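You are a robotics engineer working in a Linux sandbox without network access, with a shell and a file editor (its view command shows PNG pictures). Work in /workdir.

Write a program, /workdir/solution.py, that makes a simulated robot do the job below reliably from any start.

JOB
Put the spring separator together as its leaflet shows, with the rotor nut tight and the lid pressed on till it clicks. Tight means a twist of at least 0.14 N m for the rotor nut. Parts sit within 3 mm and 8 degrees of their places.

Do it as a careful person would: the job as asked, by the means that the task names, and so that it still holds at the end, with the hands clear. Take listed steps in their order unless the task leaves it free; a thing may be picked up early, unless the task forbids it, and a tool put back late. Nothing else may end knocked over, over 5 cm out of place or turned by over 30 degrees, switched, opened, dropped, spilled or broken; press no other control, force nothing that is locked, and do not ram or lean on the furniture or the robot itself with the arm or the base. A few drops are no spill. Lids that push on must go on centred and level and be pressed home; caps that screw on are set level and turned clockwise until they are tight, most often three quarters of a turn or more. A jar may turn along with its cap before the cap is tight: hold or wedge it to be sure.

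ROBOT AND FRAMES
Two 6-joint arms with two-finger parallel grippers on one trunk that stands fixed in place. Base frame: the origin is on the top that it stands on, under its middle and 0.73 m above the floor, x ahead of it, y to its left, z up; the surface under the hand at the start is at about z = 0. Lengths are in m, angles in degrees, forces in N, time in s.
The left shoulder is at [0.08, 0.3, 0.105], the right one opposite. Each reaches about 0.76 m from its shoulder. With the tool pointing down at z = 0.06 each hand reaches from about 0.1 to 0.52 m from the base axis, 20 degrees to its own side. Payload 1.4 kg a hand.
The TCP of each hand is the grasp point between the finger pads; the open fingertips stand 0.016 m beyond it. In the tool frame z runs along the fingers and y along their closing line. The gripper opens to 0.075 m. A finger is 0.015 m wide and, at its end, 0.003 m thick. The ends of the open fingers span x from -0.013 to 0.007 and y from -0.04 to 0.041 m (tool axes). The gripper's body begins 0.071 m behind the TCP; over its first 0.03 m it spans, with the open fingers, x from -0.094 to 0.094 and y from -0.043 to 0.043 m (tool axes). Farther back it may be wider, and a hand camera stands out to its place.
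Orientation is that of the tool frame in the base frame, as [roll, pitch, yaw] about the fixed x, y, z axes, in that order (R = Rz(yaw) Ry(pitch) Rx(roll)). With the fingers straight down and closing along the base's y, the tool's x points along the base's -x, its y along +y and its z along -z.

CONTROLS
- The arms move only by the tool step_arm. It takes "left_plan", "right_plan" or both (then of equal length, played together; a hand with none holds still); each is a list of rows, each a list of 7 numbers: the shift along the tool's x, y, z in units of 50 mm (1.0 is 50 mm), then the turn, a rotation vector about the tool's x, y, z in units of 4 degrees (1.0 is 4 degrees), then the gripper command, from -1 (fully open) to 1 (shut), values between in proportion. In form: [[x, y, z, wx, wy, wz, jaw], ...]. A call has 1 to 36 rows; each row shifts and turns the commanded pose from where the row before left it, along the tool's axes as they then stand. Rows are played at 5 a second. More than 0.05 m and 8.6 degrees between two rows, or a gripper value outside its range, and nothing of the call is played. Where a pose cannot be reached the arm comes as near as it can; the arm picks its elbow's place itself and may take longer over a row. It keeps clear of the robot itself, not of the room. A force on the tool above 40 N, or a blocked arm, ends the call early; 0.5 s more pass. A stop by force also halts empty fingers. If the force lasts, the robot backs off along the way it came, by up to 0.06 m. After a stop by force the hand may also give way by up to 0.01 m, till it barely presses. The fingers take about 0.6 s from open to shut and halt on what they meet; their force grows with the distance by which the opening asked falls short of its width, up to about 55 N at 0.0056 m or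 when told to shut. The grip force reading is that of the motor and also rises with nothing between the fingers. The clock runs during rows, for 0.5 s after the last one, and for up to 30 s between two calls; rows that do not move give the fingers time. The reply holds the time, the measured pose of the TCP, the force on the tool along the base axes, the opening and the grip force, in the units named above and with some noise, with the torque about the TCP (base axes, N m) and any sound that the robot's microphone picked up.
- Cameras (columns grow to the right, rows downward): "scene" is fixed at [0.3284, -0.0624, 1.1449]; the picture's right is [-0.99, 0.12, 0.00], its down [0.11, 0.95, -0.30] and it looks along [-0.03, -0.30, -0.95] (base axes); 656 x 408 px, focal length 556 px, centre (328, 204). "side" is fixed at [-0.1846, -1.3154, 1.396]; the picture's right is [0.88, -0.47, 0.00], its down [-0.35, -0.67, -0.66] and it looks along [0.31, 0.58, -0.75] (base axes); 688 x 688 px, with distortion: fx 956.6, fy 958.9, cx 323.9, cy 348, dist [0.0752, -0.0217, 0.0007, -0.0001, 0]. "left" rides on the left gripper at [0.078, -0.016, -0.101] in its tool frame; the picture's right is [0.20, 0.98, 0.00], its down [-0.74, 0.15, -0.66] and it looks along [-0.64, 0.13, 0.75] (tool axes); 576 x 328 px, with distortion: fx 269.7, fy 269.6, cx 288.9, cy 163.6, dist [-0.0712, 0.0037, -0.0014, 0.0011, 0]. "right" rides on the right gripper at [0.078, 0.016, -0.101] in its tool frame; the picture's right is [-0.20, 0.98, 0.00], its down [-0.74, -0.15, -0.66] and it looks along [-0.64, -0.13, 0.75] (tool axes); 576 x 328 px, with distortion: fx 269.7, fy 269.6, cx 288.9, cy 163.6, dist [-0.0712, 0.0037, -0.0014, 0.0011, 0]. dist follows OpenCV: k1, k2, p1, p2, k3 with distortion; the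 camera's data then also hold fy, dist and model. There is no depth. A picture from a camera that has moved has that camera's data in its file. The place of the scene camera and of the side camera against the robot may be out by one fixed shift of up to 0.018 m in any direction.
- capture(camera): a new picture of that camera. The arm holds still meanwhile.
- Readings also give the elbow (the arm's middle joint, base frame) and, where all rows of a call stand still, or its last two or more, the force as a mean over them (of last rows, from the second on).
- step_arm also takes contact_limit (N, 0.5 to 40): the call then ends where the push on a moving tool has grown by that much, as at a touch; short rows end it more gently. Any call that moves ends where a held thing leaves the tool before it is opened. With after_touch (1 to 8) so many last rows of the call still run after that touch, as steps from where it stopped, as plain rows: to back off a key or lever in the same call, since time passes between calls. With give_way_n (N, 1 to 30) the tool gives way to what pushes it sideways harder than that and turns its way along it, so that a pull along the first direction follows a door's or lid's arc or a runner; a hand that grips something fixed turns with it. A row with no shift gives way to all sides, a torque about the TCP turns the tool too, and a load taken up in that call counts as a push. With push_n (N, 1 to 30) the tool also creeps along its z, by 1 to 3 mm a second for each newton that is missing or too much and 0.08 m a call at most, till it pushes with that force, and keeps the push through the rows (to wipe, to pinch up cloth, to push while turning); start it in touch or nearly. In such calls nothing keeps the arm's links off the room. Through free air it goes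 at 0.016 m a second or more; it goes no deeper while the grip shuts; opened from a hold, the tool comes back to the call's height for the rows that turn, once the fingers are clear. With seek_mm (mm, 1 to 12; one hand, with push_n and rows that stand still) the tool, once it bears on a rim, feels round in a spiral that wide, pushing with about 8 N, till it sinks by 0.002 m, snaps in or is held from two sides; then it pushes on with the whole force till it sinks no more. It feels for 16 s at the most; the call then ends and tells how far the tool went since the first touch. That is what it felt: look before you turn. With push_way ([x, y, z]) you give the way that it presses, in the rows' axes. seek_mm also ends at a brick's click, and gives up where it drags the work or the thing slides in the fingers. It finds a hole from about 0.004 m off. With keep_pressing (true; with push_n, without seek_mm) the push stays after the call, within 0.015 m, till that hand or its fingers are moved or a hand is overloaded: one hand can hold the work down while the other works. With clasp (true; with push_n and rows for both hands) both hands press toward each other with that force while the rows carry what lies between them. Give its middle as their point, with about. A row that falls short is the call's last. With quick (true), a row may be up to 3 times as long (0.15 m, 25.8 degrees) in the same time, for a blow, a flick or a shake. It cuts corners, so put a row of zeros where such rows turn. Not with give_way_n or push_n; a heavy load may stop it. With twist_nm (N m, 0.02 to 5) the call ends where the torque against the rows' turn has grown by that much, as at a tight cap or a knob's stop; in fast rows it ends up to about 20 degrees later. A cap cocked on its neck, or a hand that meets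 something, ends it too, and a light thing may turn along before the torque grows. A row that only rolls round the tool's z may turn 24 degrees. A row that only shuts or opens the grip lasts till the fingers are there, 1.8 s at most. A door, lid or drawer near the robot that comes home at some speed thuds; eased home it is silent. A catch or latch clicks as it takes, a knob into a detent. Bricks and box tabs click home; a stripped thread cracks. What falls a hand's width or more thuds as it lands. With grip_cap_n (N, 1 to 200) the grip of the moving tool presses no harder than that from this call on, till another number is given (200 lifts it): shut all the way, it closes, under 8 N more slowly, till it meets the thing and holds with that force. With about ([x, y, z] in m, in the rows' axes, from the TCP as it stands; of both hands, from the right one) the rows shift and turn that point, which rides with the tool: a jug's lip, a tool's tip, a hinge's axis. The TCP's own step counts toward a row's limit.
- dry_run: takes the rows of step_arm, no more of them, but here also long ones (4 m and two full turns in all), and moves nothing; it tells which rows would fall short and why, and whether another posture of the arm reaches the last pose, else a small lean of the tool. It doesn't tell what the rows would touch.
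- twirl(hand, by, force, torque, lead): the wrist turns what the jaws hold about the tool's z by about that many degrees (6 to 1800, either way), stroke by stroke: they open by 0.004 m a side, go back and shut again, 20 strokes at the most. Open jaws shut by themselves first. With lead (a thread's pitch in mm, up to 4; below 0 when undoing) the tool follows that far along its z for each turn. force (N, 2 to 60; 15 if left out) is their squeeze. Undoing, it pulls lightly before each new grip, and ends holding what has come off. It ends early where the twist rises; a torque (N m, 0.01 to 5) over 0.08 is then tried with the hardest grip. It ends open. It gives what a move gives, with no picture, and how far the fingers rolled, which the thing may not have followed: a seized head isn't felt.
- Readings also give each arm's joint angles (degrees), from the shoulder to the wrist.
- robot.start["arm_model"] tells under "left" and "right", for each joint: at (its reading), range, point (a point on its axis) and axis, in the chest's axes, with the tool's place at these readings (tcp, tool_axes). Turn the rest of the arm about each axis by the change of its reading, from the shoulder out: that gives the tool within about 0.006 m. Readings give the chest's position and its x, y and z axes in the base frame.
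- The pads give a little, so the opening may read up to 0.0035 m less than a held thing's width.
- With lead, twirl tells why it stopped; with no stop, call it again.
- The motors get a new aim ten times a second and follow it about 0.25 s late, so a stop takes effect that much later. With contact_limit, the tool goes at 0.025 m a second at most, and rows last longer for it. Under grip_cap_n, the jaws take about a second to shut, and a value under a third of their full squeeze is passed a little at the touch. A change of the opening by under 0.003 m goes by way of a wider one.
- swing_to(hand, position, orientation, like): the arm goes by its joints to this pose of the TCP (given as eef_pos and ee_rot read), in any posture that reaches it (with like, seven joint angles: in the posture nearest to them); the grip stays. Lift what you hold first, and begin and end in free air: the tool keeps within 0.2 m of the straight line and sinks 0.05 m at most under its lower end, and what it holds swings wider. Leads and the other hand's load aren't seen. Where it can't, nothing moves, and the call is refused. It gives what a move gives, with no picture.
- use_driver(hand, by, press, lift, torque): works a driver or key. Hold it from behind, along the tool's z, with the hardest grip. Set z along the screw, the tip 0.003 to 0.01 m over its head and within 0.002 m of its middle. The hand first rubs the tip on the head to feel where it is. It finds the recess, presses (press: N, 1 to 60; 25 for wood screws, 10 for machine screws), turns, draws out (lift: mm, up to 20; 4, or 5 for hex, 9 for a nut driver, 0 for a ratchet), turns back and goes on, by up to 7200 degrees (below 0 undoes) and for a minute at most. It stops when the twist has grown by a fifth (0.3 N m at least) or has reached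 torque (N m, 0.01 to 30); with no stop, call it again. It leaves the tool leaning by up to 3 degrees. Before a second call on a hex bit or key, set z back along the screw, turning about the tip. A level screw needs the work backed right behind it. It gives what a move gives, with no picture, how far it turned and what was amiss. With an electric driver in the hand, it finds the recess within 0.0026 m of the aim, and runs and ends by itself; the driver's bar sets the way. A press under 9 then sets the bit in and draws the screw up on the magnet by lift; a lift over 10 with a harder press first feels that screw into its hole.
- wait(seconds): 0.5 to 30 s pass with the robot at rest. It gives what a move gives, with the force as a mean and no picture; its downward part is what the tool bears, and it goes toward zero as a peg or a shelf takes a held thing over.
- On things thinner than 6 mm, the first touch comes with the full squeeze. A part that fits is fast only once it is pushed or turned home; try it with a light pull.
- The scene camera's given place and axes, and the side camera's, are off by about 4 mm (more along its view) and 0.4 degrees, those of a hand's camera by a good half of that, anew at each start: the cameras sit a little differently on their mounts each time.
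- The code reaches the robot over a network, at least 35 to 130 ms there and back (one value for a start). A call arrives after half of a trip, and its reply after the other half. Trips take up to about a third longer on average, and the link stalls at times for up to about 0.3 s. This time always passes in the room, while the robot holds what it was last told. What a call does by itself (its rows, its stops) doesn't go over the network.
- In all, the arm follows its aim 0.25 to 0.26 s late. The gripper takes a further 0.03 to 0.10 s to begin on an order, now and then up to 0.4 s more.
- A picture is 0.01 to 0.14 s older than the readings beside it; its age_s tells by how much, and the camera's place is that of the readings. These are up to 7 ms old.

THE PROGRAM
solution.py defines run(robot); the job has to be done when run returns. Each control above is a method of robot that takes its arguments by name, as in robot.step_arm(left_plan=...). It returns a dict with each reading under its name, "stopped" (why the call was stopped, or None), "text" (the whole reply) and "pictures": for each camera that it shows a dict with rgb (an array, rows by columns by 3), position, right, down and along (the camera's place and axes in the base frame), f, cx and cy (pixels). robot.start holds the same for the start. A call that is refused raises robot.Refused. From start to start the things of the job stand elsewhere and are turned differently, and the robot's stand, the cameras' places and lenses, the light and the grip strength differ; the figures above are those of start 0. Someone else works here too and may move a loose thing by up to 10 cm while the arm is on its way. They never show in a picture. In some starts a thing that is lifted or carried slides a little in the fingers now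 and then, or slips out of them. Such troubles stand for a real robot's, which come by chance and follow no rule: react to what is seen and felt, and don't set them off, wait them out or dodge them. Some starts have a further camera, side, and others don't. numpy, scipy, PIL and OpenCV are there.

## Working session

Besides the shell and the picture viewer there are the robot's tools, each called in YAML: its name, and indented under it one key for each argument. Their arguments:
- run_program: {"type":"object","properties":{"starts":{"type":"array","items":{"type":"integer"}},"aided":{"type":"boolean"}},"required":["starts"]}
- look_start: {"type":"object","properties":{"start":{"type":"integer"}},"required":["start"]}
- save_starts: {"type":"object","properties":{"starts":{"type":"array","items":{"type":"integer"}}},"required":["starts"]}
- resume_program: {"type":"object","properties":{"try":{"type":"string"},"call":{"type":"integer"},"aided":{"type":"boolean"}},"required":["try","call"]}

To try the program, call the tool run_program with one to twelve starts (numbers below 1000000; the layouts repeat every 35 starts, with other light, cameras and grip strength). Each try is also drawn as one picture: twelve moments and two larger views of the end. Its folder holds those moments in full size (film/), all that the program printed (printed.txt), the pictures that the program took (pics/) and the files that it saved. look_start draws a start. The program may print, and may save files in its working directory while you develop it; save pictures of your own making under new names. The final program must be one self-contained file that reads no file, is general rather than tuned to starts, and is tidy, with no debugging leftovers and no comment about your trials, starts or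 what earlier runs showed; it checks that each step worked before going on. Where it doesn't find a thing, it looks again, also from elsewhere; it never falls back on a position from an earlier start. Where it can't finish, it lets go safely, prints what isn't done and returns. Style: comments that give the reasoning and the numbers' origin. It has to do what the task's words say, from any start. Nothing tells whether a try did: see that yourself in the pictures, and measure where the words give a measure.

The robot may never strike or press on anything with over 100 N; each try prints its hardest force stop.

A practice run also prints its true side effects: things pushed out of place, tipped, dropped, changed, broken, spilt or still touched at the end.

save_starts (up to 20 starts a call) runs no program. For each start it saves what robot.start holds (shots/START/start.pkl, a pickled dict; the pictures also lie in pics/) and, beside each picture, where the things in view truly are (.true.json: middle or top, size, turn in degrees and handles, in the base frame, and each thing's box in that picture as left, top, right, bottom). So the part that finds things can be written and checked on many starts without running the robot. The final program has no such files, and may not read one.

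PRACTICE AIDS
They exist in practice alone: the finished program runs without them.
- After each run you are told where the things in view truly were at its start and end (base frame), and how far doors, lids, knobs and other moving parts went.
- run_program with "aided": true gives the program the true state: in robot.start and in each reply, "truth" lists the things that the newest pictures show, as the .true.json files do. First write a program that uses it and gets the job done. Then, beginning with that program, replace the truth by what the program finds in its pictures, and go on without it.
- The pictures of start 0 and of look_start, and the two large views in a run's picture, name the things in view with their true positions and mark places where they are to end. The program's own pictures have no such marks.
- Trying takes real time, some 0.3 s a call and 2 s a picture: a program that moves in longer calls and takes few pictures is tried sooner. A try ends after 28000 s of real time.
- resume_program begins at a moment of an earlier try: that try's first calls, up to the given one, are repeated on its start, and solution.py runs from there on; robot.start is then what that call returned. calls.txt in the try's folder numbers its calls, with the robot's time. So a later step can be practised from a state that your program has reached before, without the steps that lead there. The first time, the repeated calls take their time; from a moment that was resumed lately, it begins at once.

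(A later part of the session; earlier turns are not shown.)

```bash
cd /workdir; cat src/p3_view.py src/p5_world.py
```

```text
# ---------------------------------------------------------------- pictures

# Colours as log(red / green), log(blue / green) and log(green), each less the
# table's in the same picture, which takes out the camera's cast and exposure.
# Each entry holds the middle and the spread of the three.
COLOURS = {
    'blue': ((-0.72, 0.82, -0.6), (0.22, 0.16, 0.8)),
    'orange': ((0.46, -0.65, -0.25), (0.12, 0.35, 0.6)),
    'grey': ((-0.23, 0.27, 0.05), (0.035, 0.045, 0.3)),
    'steel': ((-0.20, 0.24, 0.3), (0.045, 0.055, 0.33)),
    'cream': ((-0.16, 0.135, 0.35), (0.03, 0.04, 0.3)),
    'black': ((-0.18, 0.24, -0.72), (0.055, 0.07, 0.28)),
    'paper': ((-0.20, 0.21, 0.55), (0.04, 0.05, 0.25)),
    'wood': ((0.08, -0.12, -0.15), (0.025, 0.05, 0.4)),
}
FAR = 3000.0  # beyond everything on the table


class View:
    """One picture, taken by `rig` at `joints`. A `pose` is in the camera's frame, a `place` in the base frame."""

    def __init__(self, picture, rig, joints):
        self.rig, self.joints = rig, joints
        self.rgb = picture['rgb'].astype(np.float32)
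        self.size = np.array(self.rgb.shape[1::-1])
        self.focal = np.array([picture['f'], picture.get('fy', picture['f'])])
        self.centre = np.array([picture['cx'], picture['cy']]) - 0.5  # counted from a pixel's middle
        self.lens = np.array(picture.get('dist', np.zeros(5)), float)
        self.robot_depth = np.full(self.rgb.shape[:2], FAR, np.float32)
        self.tints = {}
        self.refresh()

    def refresh(self):
        """Take up what has been learnt of the camera's errors."""
        self.pose = self.rig.camera(self.joints, self.rig.errors)
        self.from_base = inverse(self.pose)

    def project(self, points):
        depth = np.where(points[..., 2] > 10, points[..., 2], np.nan)
        x, y = points[..., 0] / depth, points[..., 1] / depth
        k1, k2, p1, p2, k3 = self.lens
        r = x * x + y * y
        gain = np.where(r < 3, 1 + r * (k1 + r * (k2 + r * k3)), np.nan)  # the lens model folds back far out
        return np.stack([x * gain + 2 * p1 * x * y + p2 * (r + 2 * x * x),
                         y * gain + 2 * p2 * x * y + p1 * (r + 2 * y * y)], -1) * self.focal + self.centre

    def rays(self, pixels):
        flat = ((np.asarray(pixels, float) - self.centre) / self.focal).reshape(-1, 1, 2)
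        flat = cv2.undistortPoints(flat, np.eye(3), self.lens).reshape(-1, 2)
        return unit(np.c_[flat, np.ones(len(flat))])

    def shows(self, points):
        """Which points lie in the picture and not behind the robot."""
        pixels = np.nan_to_num(self.project(points), nan=-1)
        inside = ((pixels > 3) & (pixels < self.size - 4)).all(-1)
        u, v = np.round(pixels * inside[:, None]).astype(int).T
        return inside & (length(points) < self.robot_depth[v, u])

    def cover_balls(self, centres, radii):
        pixels, far = self.project(centres), length(centres)
        for i in np.argsort(-far):
            if far[i] > 2 * radii[i] and np.isfinite(pixels[i]).all():
                size = radii[i] * self.focal[0] / centres[i, 2]
                cv2.circle(self.robot_depth, tuple(pixels[i].astype(int)), int(size) + 1, float(far[i]), -1)

    def cover_block(self, corners, margin):
        pixels = self.project(corners)
        outline = cv2.convexHull(pixels[np.isfinite(pixels).all(1)].astype(np.int32))
        cv2.fillConvexPoly(self.robot_depth, outline, 0)
        cv2.polylines(self.robot_depth, [outline], True, 0, 2 * margin)

    @cached_property
    def sharp(self):
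        """Log brightness, so that an edge counts the same in shade and in sun; 20 keeps the grain of black down."""
        return np.log(cv2.GaussianBlur(self.rgb, (0, 0), 0.6) + 20)

    @cached_property
    def hues(self):
        red, green, blue = np.moveaxis(np.log(cv2.GaussianBlur(self.rgb, (0, 0), 0.9) + 8), -1, 0)
        hues = np.dstack([red - green, blue - green, green])
        spots = apply(self.from_base, TABLE_GRID)
        u, v = np.round(self.project(spots[self.shows(spots)])).astype(int).T
        found = hues[v, u]
        brown = found[(found[:, 0] - found[:, 1] > 0.3) & (np.abs(found[:, 0] - 0.25) < 0.2)]
        return hues - (np.median(brown, 0) if len(brown) > 10 else (0.25, -0.33, 4.7))

    def tint(self, colour):
        """From 0 to 1, how well each pixel has this colour."""
        if colour not in self.tints:
            middle, spread = np.float32(COLOURS[colour])
            off = (((self.hues - middle) / spread) ** 2).sum(-1)
            self.tints[colour] = np.float32((self.robot_depth == FAR) / (1 + (off / 6) ** 3))
        return self.tints[colour]

    @cached_property
    def ridges(self):
        """From 0 to 1, how clearly an edge crosses each pixel, for eight directions of its normal."""
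        image = cv2.GaussianBlur(self.sharp, (0, 0), 0.7)
        gx, gy = cv2.Sobel(image, -1, 1, 0) / 8, cv2.Sobel(image, -1, 0, 1) / 8
        slopes = np.float32([length(gx * np.cos(a) + gy * np.sin(a)) for a in np.arange(8) * np.pi / 8])
        clear = np.maximum(slopes - np.roll(slopes, 4, 0), 0)
        return clear / (clear + 0.04)

    def outline(self, shape, pose, others):
        """The edge points to be seen: on the shape, in the picture, their normals there, and their share of all."""
        eye = inverse(pose)[:3, 3]
        points, tangents = shape.edges(eye)
        # Points closer than two pixels would only repeat each other.
        stride = max(1, round(2 * length(eye - shape.middle) / (shape.pitch * self.focal[0])))
        points, tangents = points[::stride], tangents[::stride]
        keep = np.flatnonzero(~shape.hides(eye, points))
        whole = max(len(keep), 1)
        keep = keep[self.shows(apply(pose, points[keep]))]
        keep = keep[~hidden_by(others, apply(pose, points[keep]))]
        pixels = self.project(apply(pose, points[keep]))
        along = unit(self.project(apply(pose, points[keep] + 0.1 * tangents[keep])) - pixels)
        return points[keep], pixels, np.c_[-along[:, 1], along[:, 0]], len(keep) / whole

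    def slopes(self, pose, points, twists):
        """How the points' pixels move with each twist."""
        return 100 * (self.project(apply(pose @ motion(0.01 * twists), points)) - self.project(apply(pose, points)))

    def sweep(self, thing, pose, others, ways):
        """Slide the model to and fro by two twists; gives the best score (0 to 1) and the pose that has it."""
        points, pixels, normals, share = self.outline(thing.shape, pose, others)
        if len(points) < 12:
            return 0.0, pose
        some = slice(None, None, 1 + len(points) // 150)
        points, pixels, normals = points[some], pixels[some], normals[some]
        slopes = np.nan_to_num(self.slopes(pose, points, ways))
        first, second = (np.linspace(-1, 1, 2 * int(np.clip(length(slope).mean() / 2, 3, 30)) + 1)  # 2 px steps
                         for slope in slopes)
        moves = first[:, None, None, None] * slopes[0] + second[:, None, None] * slopes[1]

        def sample(maps, layer, at):
            u, v = np.moveaxis((moves + at + 0.5).astype(np.int32), -1, 0)
            return maps[layer, np.clip(v, 0, self.size[1] - 1), np.clip(u, 0, self.size[0] - 1)]

        # The thing's colour should be on the model beside each edge, and not off it.
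        back, sides = inverse(pose), (pixels + 2 * normals, pixels - 2 * normals)
        on = thing.shape.hides(back[:3, 3], apply(back, FAR * self.rays(np.vstack(sides))))
        tints = np.concatenate([sample(self.tint(thing.colour)[None], 0, side) for side in sides], -1)
        colour = tints @ np.where(on, 1 / max(on.sum(), 1), -0.7 / max((~on).sum(), 1))
        way = np.round(np.arctan2(normals[:, 1], normals[:, 0]) * 8 / np.pi).astype(int) % 8
        score = 0.65 * sample(self.ridges, way, pixels).mean(-1) + 0.35 * colour
        i, j = np.unravel_index(score.argmax(), score.shape)
        return float(score.max()) * min(1, 0.6 + share), pose @ motion(first[i] * ways[0] + second[j] * ways[1])

    def find_on_table(self, thing, seed, lies, others, reach, swing):
        """The best score and place within `reach` of the seed and a turn of `swing`, in ever finer rounds."""
        place, period = shift(seed) @ lies, thing.period if abs(lies[2, 2]) > 0.99 else 360
        size = thing.shape.radius * self.focal[0] / length(self.pose[:3, 3] - place[:3, 3])
        step = np.clip(300 / size, 2, 15)  # moves the model's rim by five pixels
        near = 4 * thing.shape.radius / size
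        for reach, swing, step in ((reach, swing, 3 * step), (max(reach / 3, near), swing, step),
                                   (near, 0.7 * step, step / 3)):
            count = int(min(swing, period / 2) / step + 0.5)
            pivot = shift((place @ inverse(lies))[:3, 3])
            turned = pivot @ turn(Z, step * np.arange(-count, count + 1)) @ inverse(pivot) @ place
            score, pose = best_of(self.sweep(thing, self.from_base @ T, others, np.c_[reach * T[:2, :3], np.zeros((2, 3))])
                                  for T in turned)
            place = self.pose @ pose
        return score, place

    def find_near(self, thing, pose, others, doubt):
        """The best fit within three standard deviations; `doubt` is the pose's covariance in the thing's frame."""
        points, _, normals, _ = self.outline(thing.shape, pose, others)
        if len(points) < 12:
            return None
        # Search along the ways of being wrong that move the edges most.
        root = np.linalg.cholesky(doubt)
        moves = np.nan_to_num((self.slopes(pose, points, root.T) * normals).sum(-1))
        ways, sizes, _ = np.linalg.svd(moves, full_matrices=False)
        ways, pixels = 3 * (root @ ways).T, 3 * sizes / np.sqrt(len(points))
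        for share, pair, outer in ((1, [0, 1], 2), (0.4, [0, 1], 3), (0.4, [2, 3], 4), (0.15, [0, 1], 5)):
            count = int(min(share * pixels[outer] / 2.5, 5))
            score, pose = best_of(self.sweep(thing, pose @ motion(share * t * ways[outer]), others, share * ways[pair])
                                  for t in np.arange(-count, count + 1) / max(count, 1))
            if pixels[0] < 8:
                break
        return self.align(thing, pose, others, doubt, score)

    def blobs(self, thing, others):
        """Places on the table with much of the thing's colour, the best first."""
        xs, ys = (np.arange(TABLE_GRID[0, i], TABLE_GRID[-1, i], 4) for i in (0, 1))
        height = apply(thing.rests[0], thing.shape.middle[None])[0, 2]
        spots = np.stack(np.meshgrid(xs, ys, height, indexing='ij'), -1).reshape(-1, 3)
        points = apply(self.from_base, spots)
        clear = np.flatnonzero(self.shows(points))
        clear = clear[~hidden_by(others, points[clear])]
        u, v = np.round(self.project(points[clear])).astype(int).T
        plan = np.zeros((len(xs), len(ys)), np.float32)
        plan.flat[clear] = self.tint(thing.colour)[v, u]
        size = thing.shape.radius / 4
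        plan = cv2.GaussianBlur(plan, (0, 0), 0.4 * size) - 0.7 * cv2.GaussianBlur(plan, (0, 0), size)
        window = np.ones((2 * int(0.7 * size) + 1,) * 2)
        peaks = np.flatnonzero((plan == cv2.dilate(plan, window)) & (plan > 0.08))
        return spots[peaks[np.argsort(-plan.flat[peaks])]] * [1, 1, 0]

    def nearest_edges(self, pixels, normals, width):
        """How far along each normal the likeliest edge lies, and how strong it is."""
        t = np.arange(-np.ceil(2.5 * width) - 1, np.ceil(2.5 * width) + 1.01, 0.5)
        profile = 0
        for aside in (-1, 0, 1):
            grid = np.float32((pixels + aside * normals[:, ::-1] * [-1, 1])[:, None] + t[:, None] * normals[:, None])
            profile = profile + cv2.remap(self.sharp, grid, None, cv2.INTER_LINEAR, borderMode=cv2.BORDER_REPLICATE)
        # Back from the log: an edge lies where the plain brightness is half way.
        level = np.exp(profile / 3)
        slope = length((level[:, 2:] - level[:, :-2]) / level.mean(1, keepdims=True))
        before, peak, after, t = slope[:, :-2], slope[:, 1:-1], slope[:, 2:], t[2:-2]
        merit = np.where((peak >= before) & (peak > after), np.sqrt(peak) * np.exp(-0.5 * (t / width) ** 2), 0)
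        pick = np.arange(len(pixels)), merit.argmax(1)
        found = merit[pick] > 0
        bend = np.minimum(before[pick] - 2 * peak[pick] + after[pick], -1e-9)
        return t[pick[1]] + 0.25 * found * (before[pick] - after[pick]) / bend, peak[pick] * found

    def align(self, thing, pose, others, doubt, score):
        """Pull the model onto the picture's edges, to a fraction of a pixel."""
        start, firmness = pose, inverse(doubt)
        for width in (2, 1.5, 1.2, 1, 1):
            points, pixels, normals, share = self.outline(thing.shape, pose, others)
            if len(points) < 12:
                return None
            gaps, strength = self.nearest_edges(pixels, normals, width)
            J = np.nan_to_num((self.slopes(pose, points, np.eye(6)) * normals).sum(-1).T)
            step, home = np.zeros(6), twist_of(inverse(pose) @ start)
            for _ in range(4):
                weight = np.minimum(strength / 0.12, 1) / (1 + ((gaps - J @ step) / (0.5 * width)) ** 2) / width ** 2
                H, b = J.T @ (J * weight[:, None]), J.T @ (weight * gaps)
                step = np.linalg.solve(H + firmness, b + firmness @ home)
            pose = pose @ motion(step)
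        matched = np.mean((np.abs(gaps - J @ step) < 0.7) & (strength > 0.03))
        return Fit(self, pose, H, b - H @ step, score * matched, share)


class Fit(NamedTuple):
    view: View
    pose: np.ndarray
    H: np.ndarray   # what the edges alone say: a twist x from this pose costs x'Hx - 2b'x
    b: np.ndarray
    merit: float    # right fits have 0.5 to 0.8, wrong ones seldom over 0.35
    share: float    # how much of the thing is in view


def best_of(scored):
    return max(scored, key=lambda pair: pair[0])


def hidden_by(others, points):
    """Which points (camera frame) lie behind one of the other (shape, pose) pairs."""
    hidden, ways = np.zeros(len(points), bool), unit(points)
    for shape, pose in others:
        middle = apply(pose, shape.middle[None])[0]
        near = length(np.cross(ways, middle)) < shape.radius
        if near.any():
            back = inverse(pose)
            hidden[near] |= shape.hides(back[:3, 3], apply(back, points[near]))
    return hidden


# The part of the table that the two arms can reach, every 20 mm.
TABLE_GRID = np.array([(x, y, 0.0) for x in range(0, 661, 20) for y in range(-720, 501, 20)])


# ---------------------------------------------------------------- what is where

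# How sure a place is, as a shift and a turn about the base axes.
STANDING = np.array([30, 30, 0.2, 0.2, 0.2, 30])   # flat on the table, anywhere
PROPPED = np.array([30, 30, 4, 8, 8, 30])          # perhaps on the edge of something
SEATED = np.array([1.5, 1.5, 1, 1.5, 1.5, 3])       # in its seat, with the play that it has there
SLIDE = np.array([2, 0.5, 2, 1.5, 4, 1.5])         # in the fingers, along and about the tool's axes
LEEWAY = np.array([1, 1, 1, 1.5, 1.5, 1.5])        # added when searching, in case of a nudge
WOBBLE = np.array([0.2, 0.2, 0.2, 0.06, 0.06, 0.06])  # what the arm's error model leaves unexplained


class Spot:
    """One place of a thing, from being put there until being moved. Its pictures stay true for the arms' errors."""

    def __init__(self, pose, spread):
        self.pose, self.first, self.spread = pose, pose, spread
        self.seen_by = set()
        own = np.kron(np.eye(2), pose[:3, :3])
        self.firmness = own.T @ np.diag(1 / spread ** 2.0) @ own


class Thing:
    def __init__(self, name, shape, colour, period, rests=(np.eye(4),)):
        """It looks the same after a turn by `period` (0 if round); `rests` are the ways it can lie on the table."""
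        self.name, self.shape, self.colour, self.period, self.rests = name, shape, colour, period, rests
        self.spot = None
        self.seated = False
        self.let_downs = []  # places where it was expected and wasn't

    @property
    def pose(self):
        return self.spot.pose

    @property
    def middle(self):
        return apply(self.pose, self.shape.middle[None])[0]


class Grasp(NamedTuple):
    pose: np.ndarray  # of the tool, in the part's frame
    width: float
    cost: float


class Part(Thing):
    """A thing to be fitted: how it is held, and where it goes."""
    grasps = ()

    def held(self, width, faces, depths, asides=(0,), cost=0, leans=np.arange(0, 136, 7.5)):
        """Add grasps, leaning every way. The pads close across `width` along the y of the frames `faces`,
        with the fingertips `depths` beyond their origins; the deeper the better."""
        choices = product(range(len(faces)), np.union1d(leans, np.negative(leans)), depths, asides)
        face, lean, deep, aside = np.transpose(list(choices))
        poses = faces[face.astype(int)] @ turn(Y, lean) @ DOWN @ shift(np.c_[aside - TIP_MIDDLE, 0 * deep, deep - TIP])
        # The fingers have to miss the rest of the part, open or shut, even when 1.5 mm too deep.
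        fingers = np.vstack(Arm.fingers(width + 2) + Arm.fingers(width + 16)) + 1.5 * Z
        points = apply(poses, fingers[fingers[:, 2] > -45]).astype(np.float32)
        free = self.shape.distance(points.reshape(-1, 3)).reshape(len(poses), -1).min(1) > 0.3
        costs = cost + 2 * (max(depths) - deep) + np.abs(aside - np.median(asides))
        self.grasps += tuple(Grasp(pose, width, cost) for pose, cost in zip(poses[free], costs[free]))

    def fitted(self, carrier, at, entries, over):
        """Its foot comes to lie `at` in the carrier's frame. It comes straight down from `over` mm
        higher, and has to be on its mark at each of the heights `entries`."""
        self.carrier, self.seat, self.entries, self.over = carrier, shift(at), entries, over

    @property
    def place(self):
        return (self.carrier.pose if self.carrier.seated else self.carrier.place) @ self.seat

    @property
    def turns(self):
        """The turns about its axis that make no difference."""
        return turn(Z, np.arange(0, 360, self.period or 15))


def adjoint(T):
    """Takes a small twist in T's own frame to the frame that T is given in."""
    R = T[:3, :3]
    return np.block([[R, np.radians(np.cross(T[:3, 3], R.T).T)], [np.zeros((3, 3)), R]])


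class Survey:
    """All fits so far, solved together for the places of the things and the errors of the cameras and arms."""

    def __init__(self, rigs):
        self.rigs, self.spots, self.sightings = rigs, [], []
        self.solve()

    @staticmethod
    def _whitened(fit):
        """The fit as six equations of unit noise, root @ twist = target, allowing for the camera's wobble."""
        A = adjoint(inverse(fit.pose))
        keep = inverse(np.eye(6) + fit.H @ A @ np.diag(WOBBLE ** 2) @ A.T)
        values, vectors = np.linalg.eigh(keep @ fit.H)
        roots = np.sqrt(np.maximum(values, 1e-4))
        return roots[:, None] * vectors.T, vectors.T @ keep @ fit.b / roots

    def surprise(self, fit, spot):
        """Chi squared of the fit against what was known; about 6 if the thing is still at this spot."""
        root, target = self._whitened(fit)
        miss = target - root @ twist_of(inverse(fit.view.pose @ fit.pose) @ spot.pose)
        return miss @ np.linalg.solve(np.eye(6) + root @ self.doubt(fit.view, spot) @ root.T, miss)

    def add(self, fit, spot):
        if spot not in self.spots:
            self.spots.append(spot)
        self.sightings.append((fit.view.rig, fit.view.joints, spot, fit.pose, *self._whitened(fit)))
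        self.solve()
        fit.view.refresh()

    def _columns(self, owner):
        first = 0
        for other in self.rigs + self.spots:
            size = 6 if isinstance(other, Spot) else len(other.errors)
            if other is owner:
                return np.arange(first, first + size)
            first += size

    @staticmethod
    def _offsets(rig, joints, places, seen):
        """The twist from each fit to where the survey has the thing, and its change with the rig's errors."""
        errors = rig.errors + 1e-3 * np.eye(len(rig.errors) + 1)[:, None, 1:]
        twists = twist_of(inverse(rig.camera(joints, errors) @ seen) @ places)
        return twists[0], np.moveaxis(twists[1:] - twists[0], 0, -1) / 1e-3

    def solve(self, rounds=2):
        size = sum(len(rig.errors) for rig in self.rigs) + 6 * len(self.spots)
        columns = {owner: self._columns(owner) for owner in self.rigs + self.spots}
        for lap in range(rounds):
            H, b = np.zeros((size, size)), np.zeros(size)
            for spot in self.spots:
                H[np.ix_(columns[spot], columns[spot])] = spot.firmness
                b[columns[spot]] = spot.firmness @ twist_of(inverse(spot.pose) @ spot.first)
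            for rig in self.rigs:
                H[columns[rig], columns[rig]] = 1 / rig.spread ** 2
                b[columns[rig]] = -rig.errors / rig.spread ** 2
                own = [sighting for sighting in self.sightings if sighting[0] is rig]
                if not own:
                    continue
                _, joints, spots, seen, roots, wanted = zip(*own)
                offsets, slopes = self._offsets(rig, np.array(joints), np.array([s.pose for s in spots]), np.array(seen))
                for i, (spot, root, target) in enumerate(zip(spots, roots, wanted)):
                    miss = target - root @ offsets[i]
                    J = np.hstack([root @ slopes[i], root])
                    # A fit that disagrees with all the rest is a wrong one; a new one gets its say first.
                    fresh = lap == 0 and own[i] is self.sightings[-1]
                    weight = 1 if fresh else 1 / (1 + miss @ miss / 30)
                    both = np.r_[columns[rig], columns[spot]]
                    H[np.ix_(both, both)] += weight * J.T @ J
                    b[both] += weight * J.T @ miss
            self.covariance = inverse(H)
            step = self.covariance @ b
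            for rig in self.rigs:
                rig.errors = rig.errors + step[columns[rig]]
            for spot in self.spots:
                spot.pose = spot.pose @ motion(step[columns[spot]])

    def doubt(self, view, spot):
        """The covariance of a spot's pose as this view should see it, in the thing's frame."""
        seen = view.from_base @ spot.pose
        slopes = self._offsets(view.rig, view.joints[None], spot.pose, seen)[1][0]
        A, rig = adjoint(inverse(seen)), self._columns(view.rig)
        doubt = A @ np.diag(WOBBLE ** 2) @ A.T
        if spot not in self.spots:
            return doubt + slopes @ self.covariance[np.ix_(rig, rig)] @ slopes.T + inverse(spot.firmness)
        J, both = np.hstack([slopes, np.eye(6)]), np.r_[rig, self._columns(spot)]
        return doubt + J @ self.covariance[np.ix_(both, both)] @ J.T
```

```bash
cd /workdir; cat src/p6_look.py src/p7_plan.py
```

```text
class World:
    """The things on the table and the robot's ways of looking at them."""

    def __init__(self, robot):
        self.robot = robot
        self.arms = [Arm(robot, 'right'), Arm(robot, 'left')]
        pictures = robot.start['pictures']
        self.cameras = [FixedCamera(name, pictures[name]) for name in ('scene', 'side') if name in pictures]
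        self.survey = Survey(self.arms + self.cameras)
        self.base = Thing('base', base_shape(), 'grey', 360)
        self.base.seated = True
        self.cup = Part('catch cup', cup_shape(), 'blue', 0)
        self.rotor = Part('rotor', rotor_shape(), 'orange', 90)
        self.nut = Part('rotor nut', nut_shape(), 'steel', 0)
        self.drum = Part('drum', drum_shape(), 'cream', 360)
        self.gate = Part('chute gate', gate_shape(), 'black', 180, [motion([-18.5, 0, 5.8, 0, 90, 0])])
        self.lid = Part('lid', lid_shape(), 'blue', 0)
        self.hopper = Part('hopper', hopper_shape(), 'orange', 0)
        self.cup.held(55, shift([50 * Z]), (10, 6))
        self.rotor.held(20, shift(19.5 * Z) @ turn(Z, np.arange(0, 90, 15)), (7, 5, 3, 1))
        self.nut.held(24.2, shift([8 * Z]), (5, 3.5, 2, 0.5))
        for x in (62, 72, 88):
            self.drum.held(24, shift([x, 0, 37]) @ turn(Z, [0, 180]), (7,), cost=(x - 62) / 5)
        wall = turn(Z, np.arange(0, 360, 30))[:, None] @ shift([0, 38.75, 58]) @ turn(Z, [0, 180])
        self.drum.held(5, wall.reshape(-1, 4, 4), (5,), asides=(1, 4.5, 8), cost=30)
        self.gate.held(21.6, shift([29.3 * Z]), (3.5, 2, 0.5, -1), asides=(-1, 0, 1), leans=range(33, 62, 4))
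        self.gate.held(21.6, shift([29.3 * Z]), (3.5, 1.5, -0.5, -2.5), asides=(-6, -3, 0, 3, 6), leans=range(60, 136, 10))
        self.gate.held(37, motion([[0, 0, 18.5, 90, 0, 0]]) @ turn(Y, 90) @ turn(Z, [0, 180]), (3.5, 2, 0.5), cost=8)
        self.lid.held(32, shift([20 * Z]), (6, 4, 2, 0))
        self.hopper.held(56, shift([41 * Z]), (8, 5))
        self.cup.fitted(self.base, (98, 0, 5.5), (6.5,), 25)
        self.rotor.fitted(self.base, (0, 0, 73), (36, 22), 48)
        self.nut.fitted(self.base, (0, 0, 99), (10,), 28)
        self.drum.fitted(self.base, (0, 0, 70), (8,), 54)
        self.gate.fitted(self.drum, (68, 0, 25.8), (21.7,), 32)
        self.lid.fitted(self.drum, (0, 0, 54.8), (7.2,), 22)
        self.hopper.fitted(self.lid, (0, 0, 12.5), (14.5,), 27)
        self.rest = Thing('gate rest', rest_shape(), 'wood', 180)
        self.leaflets = [Thing('leaflet', leaflet_shape(), 'paper', 360) for _ in range(2)]
        self.parts = [self.cup, self.rotor, self.nut, self.drum, self.gate, self.lid, self.hopper]

    @property
    def things(self):
        return [thing for thing in [self.base, self.rest] + self.leaflets + self.parts if thing.spot]

    @property
    def main(self):
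        """The arm that does the fitting; the other only fetches what that one can't reach."""
        return min(self.arms, key=lambda arm: length(arm.foot - self.base.middle))

    def view(self, rig, picture=None):
        """A picture, with the robot's own parts marked in it."""
        picture = picture or self.robot.capture(camera=rig.name)['pictures'][rig.name]
        joints = np.zeros(6)
        if rig in self.arms:
            # The picture's own pose is given ten times as finely as the tool's.
            taken = frame([picture['right'], picture['down'], picture['along']], picture['position'])
            joints = rig.joints = rig.chain.joints_for(taken @ inverse(rig.seat))
        view = View(picture, rig, joints)
        balls = np.vstack([POLE] + [arm.balls() for arm in self.arms if arm is not rig])
        view.cover_balls(apply(view.from_base, balls[:, :3]), balls[:, 3] + 6)
        if rig in self.arms:
            for finger in rig.fingers(rig.opening):
                view.cover_block(apply(inverse(rig.eye), finger), 5)
            view.cover_block(apply(inverse(rig.eye), PALM_FACE), 5)
        return view

    def others(self, view, thing):
        """What may hide the thing in this view."""
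        placed = [(other, other.pose) for other in self.things]
        placed += [(arm.load, arm.pose @ arm.grip) for arm in self.arms if arm.load]
        return [(other.shape, view.from_base @ place) for other, place in placed if other is not thing]

    def note(self, thing, fit, spot):
        thing.spot = spot
        spot.seen_by.add(fit.view.rig)
        self.survey.add(fit, spot)

    def track(self, view, thing):
        """Fit a thing where it should be. If it is plainly not there, forget its place."""
        spot = thing.spot
        pose, others = view.from_base @ spot.pose, self.others(view, thing)
        share = view.outline(thing.shape, pose, others)[3]
        if share < 0.15 or (view.rig in self.arms and length(pose[:3, 3]) > 450):
            return None
        fit = view.find_near(thing, pose, others, self.survey.doubt(view, spot) + np.diag(LEEWAY ** 2))
        if not fit or fit.merit < 0.36 or self.survey.surprise(fit, spot) > 40: log('    track', thing.name, 'share %.2f' % share, fit and 'merit %.2f chi %.1f' % (fit.merit, self.survey.surprise(fit, spot)))
        if fit and fit.merit > 0.36:
            if self.survey.surprise(fit, spot) < 40:
                self.note(thing, fit, spot)
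                return fit
            if thing in self.parts and share > 0.5:  # it has been nudged
                self.note(thing, fit, Spot(shift((view.pose @ fit.pose - spot.pose)[:3, 3] * [1, 1, 0]) @ spot.pose, spot.spread))
                return fit
        elif share > 0.7 and thing in self.parts and not thing.seated:
            thing.let_downs.append(thing.middle)
            thing.spot = None
        return None

    def search(self, view, thing):
        """Look all over the picture for a thing whose place isn't known."""
        others = self.others(view, thing)
        if thing in self.leaflets:  # they stand in a row at the back, facing the robot
            seeds, reach, swing, spread = [(500, y, 0) for y in range(-500, 601, 100)], 70, 6, PROPPED
        else:
            seeds, reach, swing = view.blobs(thing, others)[:6], max(20, 0.7 * thing.shape.radius), 180
            spread = PROPPED if thing is self.gate else STANDING
        found = []
        for seed in seeds:
            score, place = view.find_on_table(thing, seed, thing.rests[0], others, reach, swing)
            if score < 0.4 or self.overlaps(thing, place):
                continue
            spot = Spot(place, spread)
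            fit = view.align(thing, view.from_base @ place, others, self.survey.doubt(view, spot), score)
            if fit:
                middle = apply(place, thing.shape.middle[None])
                tried = sum(length(middle - old)[0] < 15 for old in thing.let_downs)
                found.append((fit.merit * min(1, 0.4 + 0.7 * fit.share) * 0.85 ** tried, (fit, spot)))
        merit, best = best_of(found + [(0, None)])
        log('search', view.rig.name, thing.name, np.sort([f[0] for f in found])[::-1].round(2), best and best[1].pose[:3, 3].round())
        if merit > (0.3 if thing in self.leaflets else 0.4):
            self.note(thing, *best)

    def overlaps(self, thing, place):
        """Whether the thing would stand in another there, or on an arm's mounting plate."""
        middle = apply(place, thing.shape.middle[None])[0]
        if any((np.abs(middle - arm.foot)[:2] < (42, 105)).all() for arm in self.arms):
            return True
        if thing in self.leaflets:
            return any(other.spot and length(other.middle - middle) < 400 for other in self.leaflets)
        return any(other is not thing and not (thing is self.gate and other is self.base)
                   and length((other.middle - middle)[:2]) < 25 for other in self.things)

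    def follow_load(self, view):
        """Fit the held part, which may have slid in the fingers; tells whether it was seen there."""
        arm = view.rig
        part, A = arm.load, adjoint(inverse(arm.grip) @ shift(10 * Z))
        for spread in (SLIDE, 2.5 * SLIDE):
            fit = view.find_near(part, inverse(arm.eye) @ arm.grip, self.others(view, part), A @ np.diag(spread ** 2) @ A.T)
            if fit: log('  load', part.name, 'merit %.2f share %.2f' % (fit.merit, fit.share), 'moved', twist_of(shift(-10 * Z) @ arm.eye @ fit.pose @ inverse(arm.grip) @ shift(10 * Z)), 'open %.1f' % arm.opening)
            if fit and fit.merit > 0.36:
                arm.grip = arm.eye @ fit.pose
                return True
        return False

    def look(self, rig, picture=None, search=False):
        """Take a picture and bring all places up to date by it."""
        view = self.view(rig, picture)
        view.fits = {thing: self.track(view, thing) for thing in self.things if thing not in self.leaflets}
        log('look', rig.name, ' '.join('%s %.2f' % (t.name[-5:], f.merit) for t, f in view.fits.items() if f))
        if search:
            # Of two things of one colour, the one whose model doesn't fit the other comes first.
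            for thing in (*self.leaflets, self.base, self.drum, self.lid, self.cup, self.rotor, self.hopper,
                          self.rest, self.gate, self.nut):
                if not thing.spot and not any(arm.load is thing for arm in self.arms):
                    self.search(view, thing)
        return view


# ---------------------------------------------------------------- getting about

ROOMY = 40     # clearances beyond this are all the same
CRUISE = 72    # a hand travels this high: over the tallest loose part (62), wherever it has been moved to
BACK = 45      # the hand stops this far short of a part, to look at it
RISE = 30      # and lifts it this far straight up
DRAWN_IN = np.array([-35, 115, 75, 90])  # shoulder, elbow and wrist with the hand high and near the arm's foot


class Planner:
    """Finds postures and ways that keep an arm clear of everything known."""

    def __init__(self, world):
        self.world = world

    def scene(self, fitted=(), gone=()):
        """Where everything is, or would be with these parts fitted and those out of the way."""
        places = {thing: (thing.pose, thing.seated) for thing in self.world.things}
        places.update({part: (part.place, True) for part in fitted if not part.seated})
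        return {thing: place for thing, place in places.items() if thing not in gone}

    def clearance(self, arm, joints, scene=None, gap=None):
        """For each posture, the least distance of the arm, load and all, from anything else.

        With a `gap` it is for grasping. The table and what is assembled are known so
        well that a fingertip's millimetre from them then counts as 3.5.
        """
        hand = arm.outside() if gap is None else arm.hand(gap)
        links, fixed = arm.link_balls(joints), arm.chain.carriers < 2
        points = np.concatenate([apply(arm.tool(joints), hand[:, :3]), links[:, ~fixed]], 1).astype(np.float32)
        radii = np.broadcast_to(np.r_[hand[:, 3], arm.chain.radii[~fixed]], points.shape[:2])
        scale = np.where(radii == 0, 1 if gap is None else 3.5, 1)
        room = np.minimum(scale * (points[..., 2] - radii), ROOMY)
        for thing, (place, seated) in (scene or self.scene()).items():
            shape, local = thing.shape, apply(inverse(place).astype(np.float32), points)
            padding = radii + 5 * (thing in self.world.leaflets)  # these are seen only from afar
            near = np.maximum(shape.low - local, local - shape.high).max(-1) - padding < room
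            apart = shape.distance(local[near]) - padding[near]
            room[near] = np.minimum(room[near], apart * (scale[near] if seated else 1))
        room = room.min(1)
        # The robot itself: the post, the other arm, and this arm's own foot and upper arm.
        some = (radii[0] > 0) | (np.arange(radii.shape[1]) % 8 == 0)
        balls = np.vstack([POLE] + [other.balls()[-len(other.body) - len(other.chain.radii):]
                                    for other in self.world.arms if other is not arm])
        apart = length(points[:, some, None] - balls[:, :3]) - balls[:, 3] - radii[:, some, None]
        some[len(hand):] = False
        own = length(points[:, some, None] - links[:, None, fixed]) - arm.chain.radii[fixed] - radii[:, some, None]
        return np.minimum(room, np.minimum(apart.min((1, 2)), own.min((1, 2))))

    def way(self, arm, goal):
        """The readings, row by row, of a clear way to the goal: straight if it can be, else raised or drawn in."""
        start = arm.chain.joints_for(arm.aim)
        hand = arm.outside()
        raised = [np.array([0, -lift, 0, 0, 0, 0]) for lift in (0, 8, 18, 32)]
        routes = [[start, start + a, goal + b, goal] for a in raised for b in raised]
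        routes += [[start, start + a, np.r_[start[0], DRAWN_IN, start[5]], np.r_[goal[0], DRAWN_IN, goal[5]], goal + b, goal]
                   for a in raised[:3] for b in raised[:3]]
        routes = [route for route in routes if arm.chain.margin(np.array(route[1:-1])).min() > -1]
        routes.sort(key=lambda route: np.abs(np.diff(route, axis=0)[:, :4]).max(1).sum())
        best = (-np.inf, None)
        for route in routes:
            path = np.vstack([start] + [arm.joint_line(a, b, 15) for a, b in zip(route, route[1:])])
            tools = arm.tool(path)
            gone = np.r_[0, np.cumsum(length(np.diff(tools[:, :3, 3], axis=0)))]

            def spare(have, wanted, slope):
                """Near its ends a way can't have much more than they have."""
                ramp = np.minimum(have[0] + slope * gone, have[-1] + slope * (gone[-1] - gone)) - 3
                return (have - np.minimum(wanted, ramp)).min()

            low = spare((apply(tools, hand[:, :3])[..., 2] - hand[:, 3]).min(1), CRUISE, 0.5) / 4
            if low > best[0]:
                best = best_of([best, (min(low, spare(self.clearance(arm, path), 25, 0.3)), route)])
            if best[0] >= 0:
                break
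        log('way', arm.name, '%.1f' % best[0], best[1] and (len(best[1]), best[1][0][1] - best[1][1][1], best[1][-1][1] - best[1][-2][1]))
        if best[0] < -10:
            raise Setback('there is no clear way for the %s arm' % arm.name)
        route = best[1]
        return np.vstack([arm.joint_line(a, b) for a, b in zip(route, route[1:])] + [goal])

    def vantages(self, arm, target, distances, least=20):
        """Postures from which the hand's camera has the target between the picture's edge and the fingertips."""
        heading = np.degrees(np.arctan2(*(target - arm.foot)[1::-1]))
        leans = motion([(0, 0, 0, aside, -out, 0) for out in (-15, 0, 15, 30, 45, 60) for aside in (-20, 0, 20)])
        turns = turn(Z, heading) @ leans[:, None] @ turn(Z, np.arange(-120, 121, 20)) @ DOWN
        spots = apply(arm.eye, np.outer(distances, unit(np.array([0, -0.3, 1]))))
        joints = arm.joints_for((shift(target) @ turns[:, :, None] @ shift(-spots)).reshape(-1, 4, 4))
        joints = joints[arm.chain.margin(joints) > 3]
        eyes, tips = arm.camera(joints, arm.errors)[:, :3, 3], arm.tool(joints)[:, :3, 3]
        joints = joints[(angle_between(unit(eyes - target), Z) < 55) & (tips[:, 2] > CRUISE + TIP)]
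        return joints[self.clearance(arm, joints) > least] if len(joints) else joints

    def free_spots(self, part, shun=None):
        """Places on the table with room for the part and a hand, the best first. Around the base there is table."""
        world = self.world
        spots = TABLE_GRID[(length(TABLE_GRID - world.base.middle * [1, 1, 0]) < 220) & (TABLE_GRID[:, 0] > 130)]
        if shun is not None:
            spots = spots[length((spots - shun)[:, :2]) > 170]
        room = np.full(len(spots), np.inf)
        for thing in world.things:
            if thing is not part:
                points = apply(thing.pose, thing.shape.points[::3])
                room = np.minimum(room, length(spots[:, None, :2] - points[:, :2]).min(1))
                room[thing.shape.distance(apply(inverse(thing.pose), spots + 3 * Z)) < 0] = 0
        room -= max(20, *(part.shape.high - part.shape.middle))
        merit = np.minimum(room, 60) - 0.15 * np.abs(length(spots - world.main.foot) - 340)
        best = []
        for i in np.argsort(-merit):
            if room[i] > 10 and all(length(spots[i] - other) > 70 for other in best):
                best.append(spots[i])
        return best[:5]

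    def ease(self, part, scene):
        """The least cost of just picking the part up."""
        cost = np.inf
        for arm in self.world.arms:
            if cost > 30:
                cost = min(cost, Station(self, arm, part, part.pose, RISE, scene).carry()[0])
        return cost

    def errand(self, part, direct=True, shun=None):
        """The best next move for a part, or None.

        Where no grasp serves both ends, the part is set down on the way, better placed or turned.
        """
        main, now = self.world.main, self.scene()
        then = self.scene(fitted=self.world.parts[:self.world.parts.index(part)])
        goal = Station(self, main, part, part.place, part.over, then)
        cost, hold = Station(self, main, part, part.pose, RISE, now).carry(goal) if direct else (np.inf, None)
        best = cost - 15, hold and Errand(main, part, hold, None)  # 15 for the risk of handling it twice
        if cost < 45:
            return best[1]
        stops = []
        for spot, lies in product(self.free_spots(part, shun), part.rests):
            middle = apply(lies, part.shape.middle[None])[0] * [1, 1, 0]
            for yaw in range(0, 360, 30) if part.period or abs(lies[2, 2]) < 0.99 else [0]:
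                stops.append(Station(self, main, part, shift(spot) @ turn(Z, yaw) @ shift(-middle) @ lies, RISE, then))
        stops = sorted(stops, key=lambda stop: stop.bounds(goal).min())[:30]
        for arm in sorted(self.world.arms, key=lambda arm: arm is not main):
            here = Station(self, arm, part, part.pose, RISE, now)
            least = here.carry()[0]
            for stop in stops:
                if least + stop.bounds(goal).min() + 30 * (arm is not main) < best[0] - 8:
                    cost, hold = here.carry(Station(self, arm, part, stop.place, RISE, now))
                    cost += 30 * (arm is not main) + (stop.carry(goal)[0] if hold else 0)
                    if cost < best[0]:
                        best = cost, Errand(arm, part, hold, stop.place)
        log('errand', part.name, '%.0f' % best[0])
        return best[1]

    def next_move(self, part):
        """What to do next so as to fit this part, and without shutting in a later one."""
        parts = self.world.parts
        loose = [other for other in parts if other.spot and not other.seated and other is not part]
        first, direct = part, True
        for other in loose:
            rest = [thing for thing in loose if thing is not other]
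            in_seat = part.shape.distance(apply(inverse(part.place) @ other.pose, other.shape.points)).min() < 4
            afterwards = self.ease(other, self.scene([part], rest))
            if in_seat or afterwards > 25 and afterwards > self.ease(other, self.scene(gone=rest + [part])) + 6:
                first, direct = other, False
                break
        errand = self.errand(first, direct)
        if errand:
            return errand
        # Loose parts may be in the hand's way: move the one whose absence helps most, or else the nearest.
        others = [other for other in loose + [part] if other is not first]
        if self.ease(first, self.scene(gone=others)) + 10 < self.ease(first, self.scene()):
            blocker = min(others, key=lambda other: (round(min(self.ease(first, self.scene(gone=[other])), 99) / 10),
                                                     length(other.middle - first.middle)))
            errand = self.errand(blocker, False, shun=first.middle)
        errand = errand or not direct and self.errand(part)
        if not errand:
            raise Setback('there is no way to grasp the ' + first.name)
        return errand


class Hold(NamedTuple):
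    grasp: Grasp
    turned: np.ndarray  # the turn of the part that makes no difference
    gap: float          # how far to open


class Errand(NamedTuple):
    arm: Arm
    part: Part
    hold: Hold
    stop: np.ndarray  # where to set it down; None for its seat


class Station:
    """The ways in which an arm can hold a part at one place: by each grasp, at each turn that makes no difference."""

    def __init__(self, planner, arm, part, place, rise, scene, grasps=None):
        self.planner, self.arm, self.part, self.place, self.rise = planner, arm, part, place, rise
        self.scene = {thing: where for thing, where in scene.items() if thing is not part}
        self.grasps = grasps or part.grasps
        self.tools = place @ part.turns @ np.array([grasp.pose for grasp in self.grasps])[:, None]
        self.rough = np.full(self.tools.shape[:2], np.inf)  # the costs, but for clearance
        self.known = {}
        # Fingers that point down, more or less, stay off the table and can get there.
        hand = arm.hand(self.grasps[0].width)
        able = self.tools[..., 2, 2] < -0.4
        able[able] = (self.tools[able][:, 2] @ np.c_[hand[:, :3], np.ones(len(hand))].T - hand[:, 3]).min(1) > 0.7
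        if able.any():
            able[able] = arm.chain.margin(arm.joints_for(self.tools[able])) > -2
        if able.any():
            tools = self.tools[able]
            stops = self.stops(tools)
            margin = arm.chain.margin(arm.joints_for(stops)).min(1)
            tipped = length(twist_of(inverse(tools[:, None]) @ stops[:, [0, -1]])[..., 3:])
            awkward = 0.1 * angle_between(tools[:, :3, 2], -Z) + 0.3 * np.abs(90 - angle_between(tools[:, :3, 1], Z))
            self.rough[able] = np.where(margin > 1, 40 / np.clip(margin, 3, 20) + awkward + tipped @ [3, 1], np.inf)

    def stops(self, tools):
        """Each pose, with the hand drawn back from it and with the part lifted from it."""
        drawn = self.arm.eased(tools[:, None] @ shift(np.outer([0, 0.3, 0.7], -BACK * Z)), TIP * Z)
        foot = (inverse(tools) @ self.place)[:, None, :3, 3]
        return np.concatenate([drawn, self.arm.eased(shift(np.outer([0.4, 1], self.rise * Z)) @ tools[:, None], foot)], 1)

    def best(self, index):
        """The least cost of one grasp here, clearance included, and the hold that has it."""
        if index not in self.known:
            grasp, able, best = self.grasps[index], np.flatnonzero(np.isfinite(self.rough[index])), (np.inf, None)
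            joints = self.arm.joints_for(self.stops(self.tools[index, able])).reshape(-1, 6) if len(able) else ()
            for play, extra in ((16, 0), (8, 8)):  # a narrow opening asks for a surer aim
                if len(able) and best[0] > self.rough[index].min() + extra + 3:
                    gap = min(grasp.width + play, WIDEST)
                    room = self.planner.clearance(self.arm, joints, self.scene, gap).reshape(len(able), -1).min(1)
                    costs = self.rough[index, able] + extra + np.where(room > 2.5, 60 / np.clip(room, 1, 20), np.inf)
                    if costs.min() < best[0]:
                        best = costs.min(), Hold(grasp, self.part.turns[able[costs.argmin()]], gap)
            self.known[index] = best
        return self.known[index]

    def bounds(self, goal=None):
        """For each grasp, the least that it can cost to take the part from here (to the goal)."""
        return np.array([grasp.cost for grasp in self.grasps]) + self.rough.min(1) + 3 + (goal.rough.min(1) + 3 if goal else 0)

    def carry(self, goal=None):
        """The least cost of taking the part from here (to the goal), and the hold for it."""
        bounds, best = self.bounds(goal), (np.inf, None)
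        for index in np.argsort(bounds):
            if bounds[index] >= best[0] - 3:
                break
            cost, hold = self.best(index)
            if hold:
                cost += hold.grasp.cost + (goal.best(index)[0] if goal else 0)
                if cost < best[0]:
                    best = cost, hold
        return best
```

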